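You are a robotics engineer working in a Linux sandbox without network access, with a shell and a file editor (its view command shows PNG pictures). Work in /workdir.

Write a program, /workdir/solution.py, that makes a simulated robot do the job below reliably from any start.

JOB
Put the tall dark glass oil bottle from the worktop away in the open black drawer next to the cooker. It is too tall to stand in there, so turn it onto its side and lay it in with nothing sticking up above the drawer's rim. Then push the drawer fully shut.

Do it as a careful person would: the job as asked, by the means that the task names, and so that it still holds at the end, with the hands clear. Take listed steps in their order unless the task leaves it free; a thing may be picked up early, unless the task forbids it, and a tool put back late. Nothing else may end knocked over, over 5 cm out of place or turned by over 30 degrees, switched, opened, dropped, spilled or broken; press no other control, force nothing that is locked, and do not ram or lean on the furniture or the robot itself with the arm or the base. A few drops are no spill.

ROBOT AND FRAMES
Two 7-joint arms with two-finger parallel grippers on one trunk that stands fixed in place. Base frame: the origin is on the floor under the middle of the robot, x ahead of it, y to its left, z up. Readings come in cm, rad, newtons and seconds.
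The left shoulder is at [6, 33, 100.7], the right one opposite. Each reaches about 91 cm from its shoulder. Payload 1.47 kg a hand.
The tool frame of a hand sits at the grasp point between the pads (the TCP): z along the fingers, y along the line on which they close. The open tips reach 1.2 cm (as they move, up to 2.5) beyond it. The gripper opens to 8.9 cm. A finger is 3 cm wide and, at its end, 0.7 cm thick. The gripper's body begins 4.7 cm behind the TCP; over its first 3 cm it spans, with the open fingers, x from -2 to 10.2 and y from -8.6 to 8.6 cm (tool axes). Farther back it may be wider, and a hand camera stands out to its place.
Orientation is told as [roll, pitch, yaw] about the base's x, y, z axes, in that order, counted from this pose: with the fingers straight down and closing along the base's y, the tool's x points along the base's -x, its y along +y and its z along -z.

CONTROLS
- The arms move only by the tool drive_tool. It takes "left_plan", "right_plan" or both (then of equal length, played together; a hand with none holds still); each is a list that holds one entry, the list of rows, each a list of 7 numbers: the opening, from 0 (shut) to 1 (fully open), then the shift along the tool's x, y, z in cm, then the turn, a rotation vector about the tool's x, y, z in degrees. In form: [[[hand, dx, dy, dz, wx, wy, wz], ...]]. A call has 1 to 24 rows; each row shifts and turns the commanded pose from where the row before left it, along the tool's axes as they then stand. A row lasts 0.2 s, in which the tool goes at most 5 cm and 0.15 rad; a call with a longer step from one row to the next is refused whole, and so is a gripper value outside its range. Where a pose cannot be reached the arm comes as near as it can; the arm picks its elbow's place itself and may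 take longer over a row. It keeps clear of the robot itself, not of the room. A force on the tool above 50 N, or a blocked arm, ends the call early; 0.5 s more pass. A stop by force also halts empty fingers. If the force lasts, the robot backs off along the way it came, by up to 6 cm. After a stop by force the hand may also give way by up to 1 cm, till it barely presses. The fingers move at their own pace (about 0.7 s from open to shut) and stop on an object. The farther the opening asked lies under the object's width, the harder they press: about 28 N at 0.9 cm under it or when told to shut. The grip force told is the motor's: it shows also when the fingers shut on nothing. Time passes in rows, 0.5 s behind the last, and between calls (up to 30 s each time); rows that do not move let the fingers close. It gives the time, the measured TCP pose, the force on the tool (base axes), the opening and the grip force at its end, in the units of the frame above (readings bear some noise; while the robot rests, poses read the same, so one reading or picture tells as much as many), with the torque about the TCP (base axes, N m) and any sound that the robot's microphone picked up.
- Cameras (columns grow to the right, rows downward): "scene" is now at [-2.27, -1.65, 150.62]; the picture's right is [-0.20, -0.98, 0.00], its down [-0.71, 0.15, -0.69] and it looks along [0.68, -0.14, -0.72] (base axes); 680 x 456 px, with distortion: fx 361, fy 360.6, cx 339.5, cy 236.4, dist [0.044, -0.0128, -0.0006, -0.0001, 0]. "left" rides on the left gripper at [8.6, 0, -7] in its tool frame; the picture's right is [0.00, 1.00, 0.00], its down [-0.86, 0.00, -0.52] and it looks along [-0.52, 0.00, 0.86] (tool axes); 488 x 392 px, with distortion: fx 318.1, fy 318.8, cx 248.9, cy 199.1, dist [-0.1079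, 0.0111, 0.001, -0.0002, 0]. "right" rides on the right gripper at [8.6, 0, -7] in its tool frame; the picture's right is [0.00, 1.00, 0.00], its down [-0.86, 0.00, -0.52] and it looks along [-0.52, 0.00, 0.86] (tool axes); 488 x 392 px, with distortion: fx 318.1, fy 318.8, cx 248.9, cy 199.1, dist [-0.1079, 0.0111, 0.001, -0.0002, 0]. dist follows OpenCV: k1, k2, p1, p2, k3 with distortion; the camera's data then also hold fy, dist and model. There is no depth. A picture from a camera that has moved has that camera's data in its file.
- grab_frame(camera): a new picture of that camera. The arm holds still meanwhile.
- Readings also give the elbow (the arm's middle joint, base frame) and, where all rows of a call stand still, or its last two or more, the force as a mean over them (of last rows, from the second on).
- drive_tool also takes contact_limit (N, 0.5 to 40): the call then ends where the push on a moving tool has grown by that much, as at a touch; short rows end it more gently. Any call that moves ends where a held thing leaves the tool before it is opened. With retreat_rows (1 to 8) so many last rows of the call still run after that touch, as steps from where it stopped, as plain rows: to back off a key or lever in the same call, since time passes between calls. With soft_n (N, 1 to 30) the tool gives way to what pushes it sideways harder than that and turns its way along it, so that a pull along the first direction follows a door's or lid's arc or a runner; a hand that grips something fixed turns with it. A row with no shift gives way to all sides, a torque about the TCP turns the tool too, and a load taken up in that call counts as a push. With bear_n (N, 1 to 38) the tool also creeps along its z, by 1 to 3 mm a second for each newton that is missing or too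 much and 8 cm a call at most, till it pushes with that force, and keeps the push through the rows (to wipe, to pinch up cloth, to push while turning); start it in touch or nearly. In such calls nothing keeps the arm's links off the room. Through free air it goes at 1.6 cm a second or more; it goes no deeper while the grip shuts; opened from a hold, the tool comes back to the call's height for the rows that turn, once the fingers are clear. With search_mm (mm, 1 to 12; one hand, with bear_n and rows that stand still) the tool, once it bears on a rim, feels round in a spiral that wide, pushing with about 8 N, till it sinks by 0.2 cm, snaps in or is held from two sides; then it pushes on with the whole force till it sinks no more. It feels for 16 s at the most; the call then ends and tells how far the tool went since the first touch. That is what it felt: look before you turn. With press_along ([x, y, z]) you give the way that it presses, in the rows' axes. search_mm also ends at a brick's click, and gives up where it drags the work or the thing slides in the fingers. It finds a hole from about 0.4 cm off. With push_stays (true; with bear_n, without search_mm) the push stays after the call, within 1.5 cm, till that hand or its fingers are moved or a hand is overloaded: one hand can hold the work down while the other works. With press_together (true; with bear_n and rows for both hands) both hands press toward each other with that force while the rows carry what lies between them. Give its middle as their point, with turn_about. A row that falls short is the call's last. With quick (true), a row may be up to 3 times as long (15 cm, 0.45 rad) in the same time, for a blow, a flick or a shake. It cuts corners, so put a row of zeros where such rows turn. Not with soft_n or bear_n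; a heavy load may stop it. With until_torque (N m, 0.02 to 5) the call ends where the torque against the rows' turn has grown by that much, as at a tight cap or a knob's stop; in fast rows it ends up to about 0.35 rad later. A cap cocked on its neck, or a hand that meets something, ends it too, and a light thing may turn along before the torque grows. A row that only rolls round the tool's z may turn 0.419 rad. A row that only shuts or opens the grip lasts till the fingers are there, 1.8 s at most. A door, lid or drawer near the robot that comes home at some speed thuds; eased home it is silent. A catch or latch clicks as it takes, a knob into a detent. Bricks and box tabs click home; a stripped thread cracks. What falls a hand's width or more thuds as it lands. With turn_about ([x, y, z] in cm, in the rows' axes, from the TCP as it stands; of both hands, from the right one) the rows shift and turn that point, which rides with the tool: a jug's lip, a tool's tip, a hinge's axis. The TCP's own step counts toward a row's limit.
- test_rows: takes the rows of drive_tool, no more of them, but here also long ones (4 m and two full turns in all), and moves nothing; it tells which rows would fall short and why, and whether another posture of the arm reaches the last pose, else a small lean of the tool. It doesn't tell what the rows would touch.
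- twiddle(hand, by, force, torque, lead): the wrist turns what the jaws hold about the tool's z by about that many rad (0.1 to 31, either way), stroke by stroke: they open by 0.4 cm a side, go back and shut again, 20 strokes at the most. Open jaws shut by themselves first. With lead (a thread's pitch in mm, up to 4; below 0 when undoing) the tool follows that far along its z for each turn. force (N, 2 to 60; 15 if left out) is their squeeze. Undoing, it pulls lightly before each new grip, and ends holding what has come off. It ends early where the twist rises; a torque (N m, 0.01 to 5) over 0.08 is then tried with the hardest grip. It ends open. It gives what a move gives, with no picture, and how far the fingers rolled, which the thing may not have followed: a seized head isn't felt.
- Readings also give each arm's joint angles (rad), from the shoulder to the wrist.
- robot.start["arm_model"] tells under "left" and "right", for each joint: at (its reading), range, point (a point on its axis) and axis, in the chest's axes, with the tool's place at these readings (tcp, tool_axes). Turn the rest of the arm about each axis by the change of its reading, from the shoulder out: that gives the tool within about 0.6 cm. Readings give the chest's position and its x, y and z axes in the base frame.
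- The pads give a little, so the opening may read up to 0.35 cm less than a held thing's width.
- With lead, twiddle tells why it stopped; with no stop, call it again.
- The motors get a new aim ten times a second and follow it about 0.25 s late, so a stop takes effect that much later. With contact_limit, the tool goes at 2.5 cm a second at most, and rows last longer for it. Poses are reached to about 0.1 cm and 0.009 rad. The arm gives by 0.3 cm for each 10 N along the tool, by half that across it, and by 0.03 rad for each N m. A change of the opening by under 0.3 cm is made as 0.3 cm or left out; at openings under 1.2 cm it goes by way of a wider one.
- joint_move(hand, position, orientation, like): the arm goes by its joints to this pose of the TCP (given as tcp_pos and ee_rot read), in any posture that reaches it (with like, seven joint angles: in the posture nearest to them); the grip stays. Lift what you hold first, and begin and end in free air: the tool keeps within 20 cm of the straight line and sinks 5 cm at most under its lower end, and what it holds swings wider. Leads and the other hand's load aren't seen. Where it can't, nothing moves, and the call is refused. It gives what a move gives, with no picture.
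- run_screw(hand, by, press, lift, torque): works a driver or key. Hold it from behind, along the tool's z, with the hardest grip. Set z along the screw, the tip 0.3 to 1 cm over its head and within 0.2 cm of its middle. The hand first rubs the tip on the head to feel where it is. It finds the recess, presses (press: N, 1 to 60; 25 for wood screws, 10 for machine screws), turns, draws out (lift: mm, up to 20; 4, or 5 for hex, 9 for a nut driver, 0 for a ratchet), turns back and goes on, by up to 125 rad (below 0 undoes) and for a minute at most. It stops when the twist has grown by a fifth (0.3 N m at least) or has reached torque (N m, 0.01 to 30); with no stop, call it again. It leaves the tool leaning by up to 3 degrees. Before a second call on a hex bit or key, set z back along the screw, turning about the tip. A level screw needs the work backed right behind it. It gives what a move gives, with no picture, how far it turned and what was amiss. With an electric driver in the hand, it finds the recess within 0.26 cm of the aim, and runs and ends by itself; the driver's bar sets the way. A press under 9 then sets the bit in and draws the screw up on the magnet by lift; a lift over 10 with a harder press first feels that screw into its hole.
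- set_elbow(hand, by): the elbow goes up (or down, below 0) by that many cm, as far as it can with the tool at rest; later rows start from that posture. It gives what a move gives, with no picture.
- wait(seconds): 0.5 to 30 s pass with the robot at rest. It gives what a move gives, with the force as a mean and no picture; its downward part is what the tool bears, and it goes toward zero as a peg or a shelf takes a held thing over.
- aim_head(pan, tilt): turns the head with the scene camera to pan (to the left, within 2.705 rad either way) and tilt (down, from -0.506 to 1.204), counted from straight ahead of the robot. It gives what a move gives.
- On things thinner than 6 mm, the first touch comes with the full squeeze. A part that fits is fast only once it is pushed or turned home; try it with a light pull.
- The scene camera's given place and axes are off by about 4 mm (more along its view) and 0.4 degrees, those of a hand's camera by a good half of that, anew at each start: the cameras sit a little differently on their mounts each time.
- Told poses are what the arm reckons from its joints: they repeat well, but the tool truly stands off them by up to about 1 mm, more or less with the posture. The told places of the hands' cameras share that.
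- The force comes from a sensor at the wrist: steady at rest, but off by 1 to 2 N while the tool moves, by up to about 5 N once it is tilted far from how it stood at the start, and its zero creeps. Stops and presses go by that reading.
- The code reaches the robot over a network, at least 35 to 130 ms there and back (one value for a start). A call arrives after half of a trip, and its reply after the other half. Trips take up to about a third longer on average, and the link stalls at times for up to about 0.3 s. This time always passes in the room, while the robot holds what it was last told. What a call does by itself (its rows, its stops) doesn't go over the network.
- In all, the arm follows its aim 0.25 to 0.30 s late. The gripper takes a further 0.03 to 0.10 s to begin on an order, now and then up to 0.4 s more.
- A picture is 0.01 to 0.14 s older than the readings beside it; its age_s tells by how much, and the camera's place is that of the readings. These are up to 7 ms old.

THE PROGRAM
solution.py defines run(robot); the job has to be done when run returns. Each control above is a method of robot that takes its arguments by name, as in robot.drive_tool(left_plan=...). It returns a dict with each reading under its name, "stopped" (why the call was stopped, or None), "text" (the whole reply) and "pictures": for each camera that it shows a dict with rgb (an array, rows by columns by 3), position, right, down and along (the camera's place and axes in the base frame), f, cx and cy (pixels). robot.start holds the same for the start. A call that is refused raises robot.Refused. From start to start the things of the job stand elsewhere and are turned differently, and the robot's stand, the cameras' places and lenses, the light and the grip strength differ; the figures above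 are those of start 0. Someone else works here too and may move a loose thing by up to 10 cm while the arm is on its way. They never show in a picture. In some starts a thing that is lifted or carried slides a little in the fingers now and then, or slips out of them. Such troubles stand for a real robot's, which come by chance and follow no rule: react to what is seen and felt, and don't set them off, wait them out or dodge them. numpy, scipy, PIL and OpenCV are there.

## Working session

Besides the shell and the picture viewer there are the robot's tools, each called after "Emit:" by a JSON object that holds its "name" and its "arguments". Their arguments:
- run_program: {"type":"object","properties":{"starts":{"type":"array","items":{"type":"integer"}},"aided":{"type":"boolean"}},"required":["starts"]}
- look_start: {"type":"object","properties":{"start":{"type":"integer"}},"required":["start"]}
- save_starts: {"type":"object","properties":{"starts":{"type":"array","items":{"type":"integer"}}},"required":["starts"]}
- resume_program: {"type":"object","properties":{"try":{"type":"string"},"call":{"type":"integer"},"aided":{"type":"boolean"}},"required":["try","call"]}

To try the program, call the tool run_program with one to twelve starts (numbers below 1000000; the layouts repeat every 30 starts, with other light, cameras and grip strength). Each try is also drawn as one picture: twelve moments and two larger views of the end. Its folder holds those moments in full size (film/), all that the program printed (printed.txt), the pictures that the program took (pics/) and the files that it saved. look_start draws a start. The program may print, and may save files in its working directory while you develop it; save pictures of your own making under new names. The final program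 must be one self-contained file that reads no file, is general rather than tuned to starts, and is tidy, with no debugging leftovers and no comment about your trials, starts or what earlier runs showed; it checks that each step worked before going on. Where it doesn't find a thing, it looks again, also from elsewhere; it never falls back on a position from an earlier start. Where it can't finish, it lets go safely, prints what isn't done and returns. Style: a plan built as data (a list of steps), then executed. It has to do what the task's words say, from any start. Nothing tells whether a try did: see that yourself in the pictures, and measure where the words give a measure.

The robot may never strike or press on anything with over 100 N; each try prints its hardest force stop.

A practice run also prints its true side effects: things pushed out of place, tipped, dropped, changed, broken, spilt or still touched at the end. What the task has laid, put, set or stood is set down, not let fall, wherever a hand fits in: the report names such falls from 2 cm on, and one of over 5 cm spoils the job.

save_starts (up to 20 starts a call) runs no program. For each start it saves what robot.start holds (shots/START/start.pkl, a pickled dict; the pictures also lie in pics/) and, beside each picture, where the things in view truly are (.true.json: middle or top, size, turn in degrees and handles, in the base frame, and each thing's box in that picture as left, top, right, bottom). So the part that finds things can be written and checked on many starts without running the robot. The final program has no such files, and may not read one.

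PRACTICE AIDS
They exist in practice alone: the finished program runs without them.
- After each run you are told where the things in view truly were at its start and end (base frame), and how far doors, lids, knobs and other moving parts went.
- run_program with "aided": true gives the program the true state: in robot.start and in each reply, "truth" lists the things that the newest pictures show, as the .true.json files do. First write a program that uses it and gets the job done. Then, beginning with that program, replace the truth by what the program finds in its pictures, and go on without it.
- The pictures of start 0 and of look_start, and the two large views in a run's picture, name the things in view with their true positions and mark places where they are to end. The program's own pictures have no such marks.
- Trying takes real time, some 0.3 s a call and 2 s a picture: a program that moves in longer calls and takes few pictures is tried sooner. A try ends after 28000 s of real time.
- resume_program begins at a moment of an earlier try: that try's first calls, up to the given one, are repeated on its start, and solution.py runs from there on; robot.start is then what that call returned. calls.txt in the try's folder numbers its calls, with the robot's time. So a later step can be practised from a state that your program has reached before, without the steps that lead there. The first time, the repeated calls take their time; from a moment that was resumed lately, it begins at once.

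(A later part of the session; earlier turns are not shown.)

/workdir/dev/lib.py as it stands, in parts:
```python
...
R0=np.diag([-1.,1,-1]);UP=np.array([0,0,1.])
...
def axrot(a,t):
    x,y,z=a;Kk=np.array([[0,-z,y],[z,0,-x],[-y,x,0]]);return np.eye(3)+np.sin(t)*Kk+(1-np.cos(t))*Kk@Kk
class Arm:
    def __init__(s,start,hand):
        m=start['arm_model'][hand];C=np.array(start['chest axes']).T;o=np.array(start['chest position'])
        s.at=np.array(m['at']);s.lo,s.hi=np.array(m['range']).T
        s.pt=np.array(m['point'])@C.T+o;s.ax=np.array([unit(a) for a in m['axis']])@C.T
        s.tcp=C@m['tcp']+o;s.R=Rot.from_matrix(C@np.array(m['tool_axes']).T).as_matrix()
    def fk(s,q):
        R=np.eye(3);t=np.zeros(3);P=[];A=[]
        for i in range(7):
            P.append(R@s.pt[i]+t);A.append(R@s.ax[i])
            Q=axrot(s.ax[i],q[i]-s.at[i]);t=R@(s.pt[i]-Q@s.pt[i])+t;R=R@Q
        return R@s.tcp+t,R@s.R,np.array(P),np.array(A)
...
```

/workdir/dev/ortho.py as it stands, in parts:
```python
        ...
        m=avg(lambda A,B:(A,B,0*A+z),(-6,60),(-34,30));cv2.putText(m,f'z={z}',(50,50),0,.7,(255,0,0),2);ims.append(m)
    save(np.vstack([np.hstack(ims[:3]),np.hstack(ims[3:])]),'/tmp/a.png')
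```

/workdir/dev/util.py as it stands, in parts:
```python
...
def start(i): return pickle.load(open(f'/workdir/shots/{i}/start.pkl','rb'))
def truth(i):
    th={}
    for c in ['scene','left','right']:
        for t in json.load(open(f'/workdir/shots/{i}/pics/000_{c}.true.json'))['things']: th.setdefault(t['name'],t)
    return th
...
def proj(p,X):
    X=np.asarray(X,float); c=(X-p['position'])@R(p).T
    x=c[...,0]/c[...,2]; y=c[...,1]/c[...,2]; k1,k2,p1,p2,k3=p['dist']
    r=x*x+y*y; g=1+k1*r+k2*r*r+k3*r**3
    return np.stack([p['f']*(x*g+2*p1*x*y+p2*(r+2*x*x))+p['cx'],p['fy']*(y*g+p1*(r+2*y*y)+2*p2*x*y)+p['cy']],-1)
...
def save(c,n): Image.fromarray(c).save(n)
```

View /workdir/runs/004_start5/film.png

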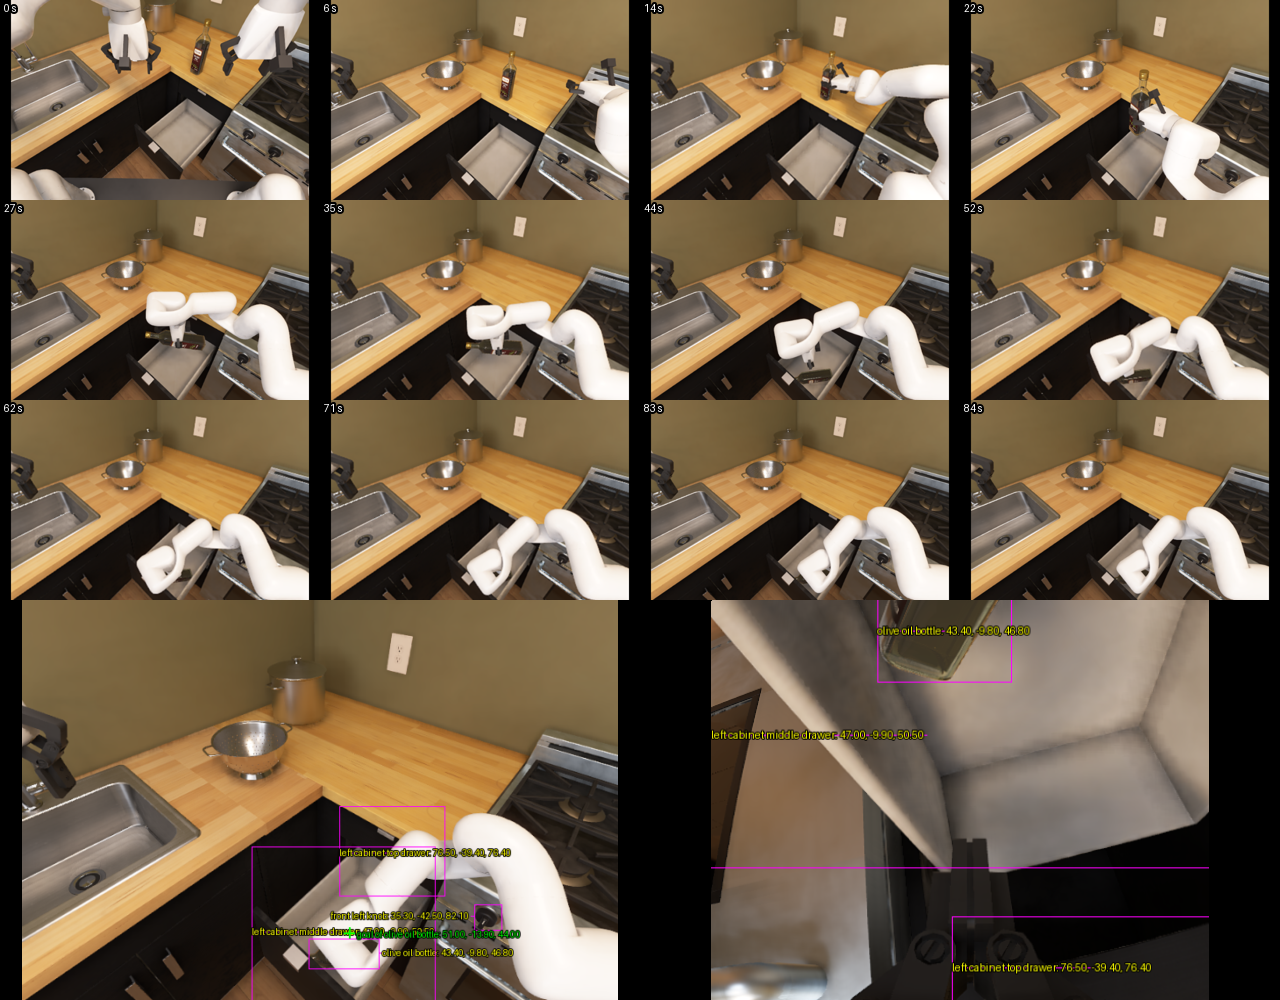

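```bash
cd /workdir/dev; cat > fitik.py <<'EOF'
import re,glob,sys
exec(open('lib.py').read())
from util import start
a=Arm(start(0),'right')
def parse(f):
    out=[]
    for l in open(f):
        m=re.match(r'\[(\d+)\] (\w+) (\S*) t=\S+ p=\[(.*?)\] rot=\[(.*?)\] q=\[(.*?)\]',l)
        if m: out.append((m[2],m[3],np.array(eval(m[4])),Rot.from_euler('xyz',eval(m[5])).as_matrix()@R0,np.array(m[6].split(),float),'stop=None' in l))
    return out
def jac(q):
    p,R,P,A=a.fk(q);return p,R,np.vstack([np.cross(A,p-P).T,A.T])
def follow(q,p1,R1,W=np.ones(7),k=0,n=30,qm=None):
    p0,R0_,_=jac(q);w=Rot.from_matrix(R0_.T@R1).as_rotvec();q=q.copy()
    for t in np.arange(1,n+1)/n:
        pt=p0+(p1-p0)*t;Rt=R0_@Rot.from_rotvec(w*t).as_matrix()
        for _ in range(2):
            p,R,J=jac(q);e=np.r_[(pt-p)/30,Rot.from_matrix(Rt@R.T).as_rotvec()];J[:3]/=30
            Jw=J/W;dq=(Jw.T@np.linalg.solve(Jw@Jw.T+1e-4*np.eye(6),e))/W
            q+=dq
    return q
if __name__=='__main__':
  for f in ['003_start0','004_start9','004_start7','004_start22','004_start5']:
    L=parse(f'../runs/{f}/printed.txt');print(f)
    for A_,B_ in zip(L,L[1:]):
        if B_[0]!='drive_tool' or np.linalg.norm(A_[2]-B_[2])<4: continue
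        q=follow(A_[4],B_[2],B_[3]);print('  ',B_[1].ljust(7),'moved',B_[4]-A_[4],'resid',B_[4]-q)
EOF
python3 fitik.py
```

```text
003_start0
           moved [ 0.15 -0.46 -0.15 -0.41 -0.59  0.65 -0.46] resid [ 0.24 -0.13  0.08 -0.03 -0.15  0.15  0.17]
           moved [ 0.07  0.4   0.02 -0.34  0.28 -0.06 -0.13] resid [-0.01 -0.    0.02  0.    0.01 -0.   -0.01]
           moved [-0.04  0.19  0.   -0.25 -0.03  0.05  0.03] resid [ 0. -0. -0. -0.  0. -0. -0.]
           moved [-0.05  0.21  0.01 -0.3  -0.03  0.1   0.03] resid [-0.   -0.    0.   -0.    0.    0.    0.01]
   lift    moved [ 0.04 -0.08 -0.04 -0.01  0.03  0.1  -0.02] resid [ 0.    0.    0.01 -0.   -0.   -0.    0.  ]
   back    moved [ 0.04 -0.61  0.33  0.78 -0.2  -0.18  0.07] resid [-0.02 -0.    0.02  0.    0.   -0.   -0.  ]
   pitch   moved [-0.06  0.52  0.08 -0.97 -0.19  1.78  0.09] resid [-0.13  0.01  0.19  0.   -0.1   0.01  0.06]
   roll    moved [-0.1   0.11  0.16  0.16 -0.46 -0.2  -1.44] resid [-0.   -0.   -0.   -0.01 -0.   -0.   -0.  ]
   down    moved [ 0.08  0.46 -0.16 -0.11 -0.17 -0.34  0.15] resid [ 0.01  0.   -0.01  0.    0.   -0.    0.  ]
   down    moved [ 0.06  0.42 -0.06 -0.4   0.   -0.07  0.  ] resid [-0.   -0.01 -0.01  0.    0.01 -0.01  0.01]
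           moved [ 0.   -0.23  0.    0.26 -0.03 -0.02  0.07] resid [ 0.  0. -0. -0. -0. -0.  0.]
           moved [-0.11 -0.69  0.18  0.36  0.18  0.35 -0.16] resid [ 0.01  0.   -0.01  0.    0.01  0.   -0.  ]
004_start9
   view    moved [-0.52  0.37  0.65 -0.32  1.22  0.08 -0.9 ] resid [-0.01 -0.01  0.01  0.   -0.01  0.    0.02]
   near13  moved [-0.96  0.    0.9  -0.31  0.32  0.06 -0.07] resid [-0.   -0.12 -0.    0.02 -0.2   0.03  0.31]
   near7   moved [-0.34 -0.11  0.28 -0.19 -0.08  0.02  0.15] resid [ 0.02 -0.03 -0.02  0.01 -0.05  0.02  0.09]
   in      moved [-0.31 -0.15  0.23 -0.27 -0.07 -0.02  0.14] resid [ 0.01 -0.   -0.    0.   -0.    0.    0.01]
   lift    moved [-0.05  0.12  0.08 -0.07 -0.17 -0.12  0.05] resid [ 0.    0.   -0.01  0.    0.01 -0.   -0.  ]
   back    moved [ 1.14  0.38 -0.48  0.43  0.12  0.1  -0.41] resid [ 0.03 -0.04 -0.03  0.01 -0.04  0.01  0.08]
   pitch   moved [-0.91 -0.51  0.56 -0.72 -2.05  1.19  2.08] resid [ 0.01 -0.01 -0.02 -0.    0.02  0.01 -0.01]
   roll    moved [-0.06 -0.03  0.28  0.26 -0.35 -0.49 -1.6 ] resid [-0.01  0.01  0.01  0.   -0.01 -0.    0.01]
   down    moved [-0.14 -0.35  0.14 -0.1   0.1  -0.28 -0.02] resid [-0.  0.  0. -0. -0. -0.  0.]
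   down    moved [-0.09 -0.4   0.04 -0.35  0.03 -0.06  0.07] resid [ 0.01  0.   -0.01  0.    0.02 -0.   -0.01]
           moved [ 0.11  0.26  0.    0.33  0.03 -0.04 -0.05] resid [ 0.   -0.   -0.01  0.01  0.01 -0.   -0.  ]
           moved [ 0.33  0.61 -0.2   0.35 -0.12  0.33  0.06] resid [ 0.01 -0.01 -0.    0.    0.    0.   -0.  ]
   over    moved [ 0.34  0.05  0.    0.14 -0.02 -0.01  0.31] resid [-0. -0.  0.  0. -0. -0. -0.]
   front   moved [-0.09 -0.24  0.12 -0.06  0.08 -0.19  0.01] resid [-0.01 -0.    0.    0.   -0.01 -0.    0.  ]
   meet    moved [-0.05  0.02  0.    0.05  0.01 -0.05 -0.08] resid [ 0.01 -0.   -0.    0.    0.    0.   -0.  ]
   push    moved [-0.07 -0.05 -0.07  0.02 -0.04 -0.05 -0.07] resid [ 0.   -0.01 -0.   -0.    0.01  0.   -0.  ]
   push    moved [-0.05 -0.14 -0.11 -0.04 -0.06 -0.07  0.01] resid [-0. -0.  0.  0.  0.  0. -0.]
   push    moved [-0.11 -0.12 -0.07 -0.08 -0.04 -0.08 -0.02] resid [-0.    0.01  0.   -0.    0.   -0.    0.  ]
   push    moved [-0.17 -0.04  0.01 -0.1  -0.02 -0.03 -0.08] resid [-0.   -0.    0.   -0.   -0.01 -0.    0.  ]
   away    moved [ 0.6   0.29 -0.17  0.35 -0.05  0.24  0.2 ] resid [-0.    0.01  0.   -0.   -0.01 -0.    0.  ]
004_start7
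   view    moved [-1.69  0.6   1.98 -0.87  1.29  0.07 -1.  ] resid [-4.22  0.02  3.99 -0.3   2.06  0.68 -1.66]
   near13  moved [-0.75 -0.44  0.29 -0.37 -0.52  0.81  0.52] resid [ 0.01 -0.   -0.02  0.01  0.01  0.   -0.  ]
   near7   moved [-0.07 -0.2   0.03 -0.28  0.07 -0.06  0.1 ] resid [ 0.01 -0.   -0.02 -0.    0.01  0.01 -0.  ]
   in      moved [-0.18 -0.33 -0.03 -0.57 -0.01 -0.13  0.29] resid [ 0.   -0.   -0.02  0.    0.01  0.01  0.  ]
   lift    moved [-0.1  -0.06 -0.13 -0.26 -0.03  0.    0.24] resid [-0.01 -0.01 -0.01 -0.02  0.01  0.    0.01]
   back    moved [ 2.33  0.9  -1.    1.86  0.47 -0.49 -1.05] resid [ 2.7   1.71 -1.32  3.91  2.13 -0.86 -2.57]
   pitch   moved [ 0.36  0.96 -0.14 -0.6  -3.03  0.97  2.51] resid [-0.05  0.04  0.08  0.   -0.06  0.02  0.03]
   roll    moved [ 0.01  0.26  0.02  0.13 -0.56 -0.08 -1.38] resid [ 0.01  0.   -0.01  0.    0.01 -0.   -0.  ]
   down    moved [ 0.17  0.4  -0.23 -0.25 -0.26 -0.18  0.06] resid [-0.01  0.01  0.02  0.   -0.01  0.01  0.  ]
   down    moved [ 0.13  0.12 -0.19 -0.16  0.05 -0.14 -0.01] resid [ 0.06 -0.05 -0.11  0.    0.12 -0.08 -0.02]
004_start22
   view    moved [ 0.93  1.13 -0.83 -0.57 -1.65 -0.59  1.79] resid [ 1.42  0.05 -1.57  0.37 -3.85 -0.57  4.07]
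   near13  moved [-0.85  0.69  0.44 -1.18 -1.01 -0.33  1.01] resid [ 0.    0.   -0.01 -0.01 -0.   -0.01  0.  ]
004_start5
   view    moved [-0.2   0.12  0.57 -0.11  0.99  0.1  -0.61] resid [-0.   -0.01  0.   -0.   -0.   -0.    0.01]
   near13  moved [-0.12  0.74 -0.37 -0.41 -0.63  0.79 -0.15] resid [ 0.03  0.   -0.03 -0.   -0.   -0.    0.  ]
   near7   moved [ 0.07  0.13  0.06 -0.11  0.09 -0.12 -0.06] resid [ 0.01  0.    0.   -0.    0.01  0.    0.  ]
   in      moved [ 0.09  0.18  0.04 -0.18  0.05 -0.14 -0.04] resid [ 0.    0.   -0.01 -0.    0.    0.   -0.  ]
   lift    moved [ 0.01 -0.07  0.   -0.03 -0.09 -0.01  0.15] resid [ 0. -0. -0.  0. -0.  0.  0.]
   back    moved [ 0.32 -1.05  0.29  0.82  0.62 -0.48  0.09] resid [-0.01 -0.01  0.01  0.   -0.02  0.01  0.02]
   pitch   moved [ 2.76  0.12 -2.41 -1.02  0.12 -1.54 -0.61] resid [-0.05 -0.09  0.13  0.02 -0.11 -0.05  0.1 ]
   roll    moved [ 0.01 -0.52  0.31  0.14 -0.58 -0.33 -0.5 ] resid [-0.05 -0.34  0.29  0.04 -0.28 -0.29  0.16]
           moved [ 0.02  0.16  0.05 -0.04  0.16 -0.01  0.  ] resid [-0.01  0.09 -0.06 -0.    0.06  0.07 -0.01]
           moved [ 0.14  0.06 -0.18  0.04  0.02  0.19  0.13] resid [ 0.02  0.12 -0.08 -0.01  0.09  0.11 -0.02]
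```

```bash
cd /workdir/dev; cat > carve.py <<'EOF'
import glob
exec(open('lib.py').read())
from util import *
a=Arm(start(0),'right')
def frames(q):
    R=np.eye(3);t=np.zeros(3);F=[]
    for i in range(7):
        Q=axrot(a.ax[i],q[i]-a.at[i]);t=R@(a.pt[i]-Q@a.pt[i])+t;R=R@Q;F.append((R.copy(),t.copy()))
    return F
F0=frames(np.zeros(7))
views=[]
for f in glob.glob('../runs/*/data.pkl'):
    for d in pickle.load(open(f,'rb')):
        if d['cam'] in('scene','left'):
            im=d['pic']['rgb'].astype(float);mx=im.max(2);mn=im.min(2)
            m=((mx>95)&((mx-mn)<.3*mx)).astype(np.uint8)
            m=cv2.morphologyEx(m,cv2.MORPH_CLOSE,np.ones((3,3)))
            views.append((d['pic'],m,d['q']))
print(len(views))
X,Y,Z=np.meshgrid(np.arange(-22,16,.5),np.arange(-16,16,.5),np.arange(-10,90,.5),indexing='ij')
G=np.stack([X,Y,Z],-1)
out=[]
for link,(z0,z1) in {1:(-8,22),2:(10,38),3:(22,56),4:(42,72),5:(56,78),6:(70,86)}.items():
    sel=(Z>=z0)&(Z<=z1);P=G[sel]+[6,-33,100.7]
    L=(P-F0[link][1])@F0[link][0];bad=np.zeros(len(P));n=np.zeros(len(P))
    for p,m,q in views:
        R_,t=frames(q)[link];W=L@R_.T+t;c=(W-p['position'])@R(p).T;u=np.round(proj(p,W)).astype(int)
        ok=(c[:,2]>5)&(np.abs(c[:,0])<1.3*c[:,2])&(np.abs(c[:,1])<c[:,2])&(u[:,0]>=0)&(u[:,0]<m.shape[1])&(u[:,1]>=0)&(u[:,1]<m.shape[0])
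        n+=ok;bad[ok]+=m[u[ok,1],u[ok,0]]==0
    V=np.zeros(X.shape);V[sel]=(bad<=.06*n)&(n>5)
    im=np.hstack([V.sum(1).T[::-1],np.full((200,2),40),V.sum(0).T[::-1]]);im=np.where(im>0,80+np.minimum(im*8,175),0).astype(np.uint8)
    im=cv2.cvtColor(cv2.resize(im,None,fx=4,fy=4,interpolation=0),cv2.COLOR_GRAY2RGB)
    for z in range(-10,90,5): cv2.line(im,(0,(90-z)*8),(im.shape[1],(90-z)*8),(0,70,0));cv2.putText(im,str(z),(0,(90-z)*8),0,.4,(0,255,0))
    for x in range(-20,16,5): cv2.line(im,((x+22)*8,0),((x+22)*8,800),(0,70,0));cv2.putText(im,str(x),((x+22)*8,12),0,.4,(0,255,0))
    for y in range(-15,16,5): cv2.line(im,((y+55)*8,0),((y+55)*8,800),(0,70,0));cv2.putText(im,str(y),((y+55)*8,12),0,.4,(0,255,0))
    out.append(im)
save(np.vstack([np.hstack(out[:3]),np.hstack(out[3:])[:480]]),'/tmp/a.png')
EOF
python3 carve.py 2>&1 | grep -v Warn
```

```text
  R_,t=frames(q)[link];W=L@R_.T+t;c=(W-p['position'])@R(p).T;u=np.round(proj(p,W)).astype(int)
78
```

View /tmp/a.png

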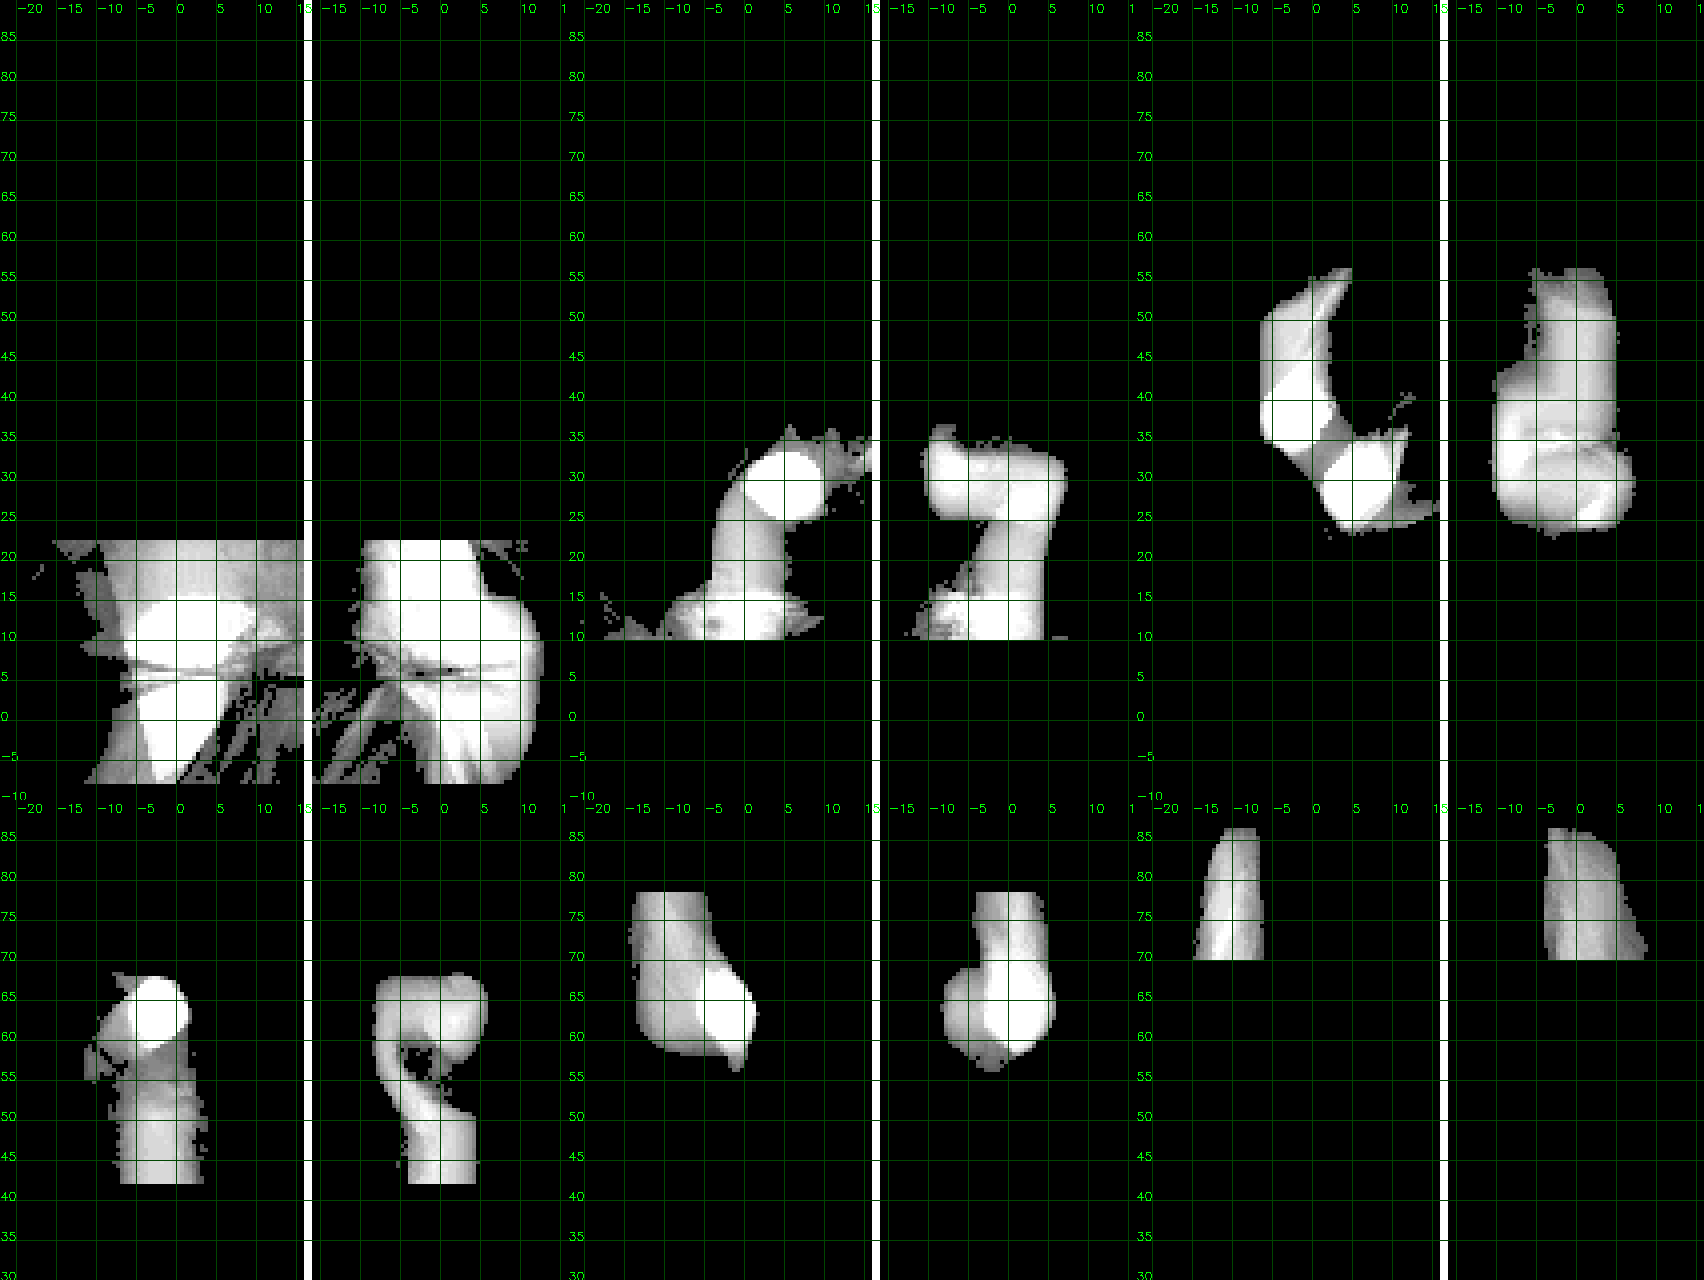

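```bash
cd /workdir/dev; cat > wire.py <<'EOF'
from util import *
import itertools,sys
U=np.array([1,-1,0])/2**.5;V=np.array([1,1,0])/2**.5;Z=np.array([0,0,1.])
BOX=[((-40,-38),(-19.7,19.7),(39.8,69.5)),((-42.7,-38.4),(-3.1,3.1),(69.5,69.6)),((-38,12.5),(-16.4,16.4),(59.6,59.6)),((-38,11),(-15,15),(43.7,43.7)),
((0,0),(-19.7,19.7),(70,88)),((-2.6,60),(-20,24.5),(91.4,91.4)),((-100,-2.6),(24.5,24.5),(88.4,91.4)),((-7.7,0),(-90,-19.8),(88,92)),((-13,-5),(-90,-23.5),(69.5,69.5)),((-.9,50),(-90,-22),(95,95))]
def draw(p,O,s=2):
    im=cv2.resize((255*(p['rgb']/255.)**.6).astype(np.uint8),None,fx=s,fy=s,interpolation=cv2.INTER_CUBIC)
    for b in BOX:
        C=list(itertools.product(*b))
        for i,j in itertools.combinations(range(8),2):
            if bin(i^j).count('1')==1:
                t=np.linspace(0,1,40)[:,None];P=O+((1-t)*C[i]+t*np.array(C[j]))@np.array([U,V,Z])
                c=(P-p['position'])@R(p).T;P=P[(c[:,2]>3)&(np.hypot(c[:,0],c[:,1])<1.2*c[:,2])]
                for q in (proj(p,P)+.5)*s-.5:
                    cv2.circle(im,tuple(np.round(q).astype(int)),1,(255,0,0),-1)
    return im
if __name__=='__main__':
    ims=[]
    for r,i,tag,cam in [('004_start9',9,'check','right'),('004_start8',8,'check','right'),('004_start9',9,'survey','right'),('004_start8',8,'survey','left')]:
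        d=[x for x in pickle.load(open(f'../runs/{r}/data.pkl','rb')) if x['tag']==tag and x['cam']==cam][0]
        O=np.array(truth(i)['left cabinet middle drawer']['handles'][0])*[1,1,0]+42.35*U
        ims.append(draw(d['pic'],O))
    save(np.vstack([np.hstack(ims[:2]),np.hstack(ims[2:])]),'/tmp/a.png')
EOF
python3 wire.py
```

```text
(no output)
```

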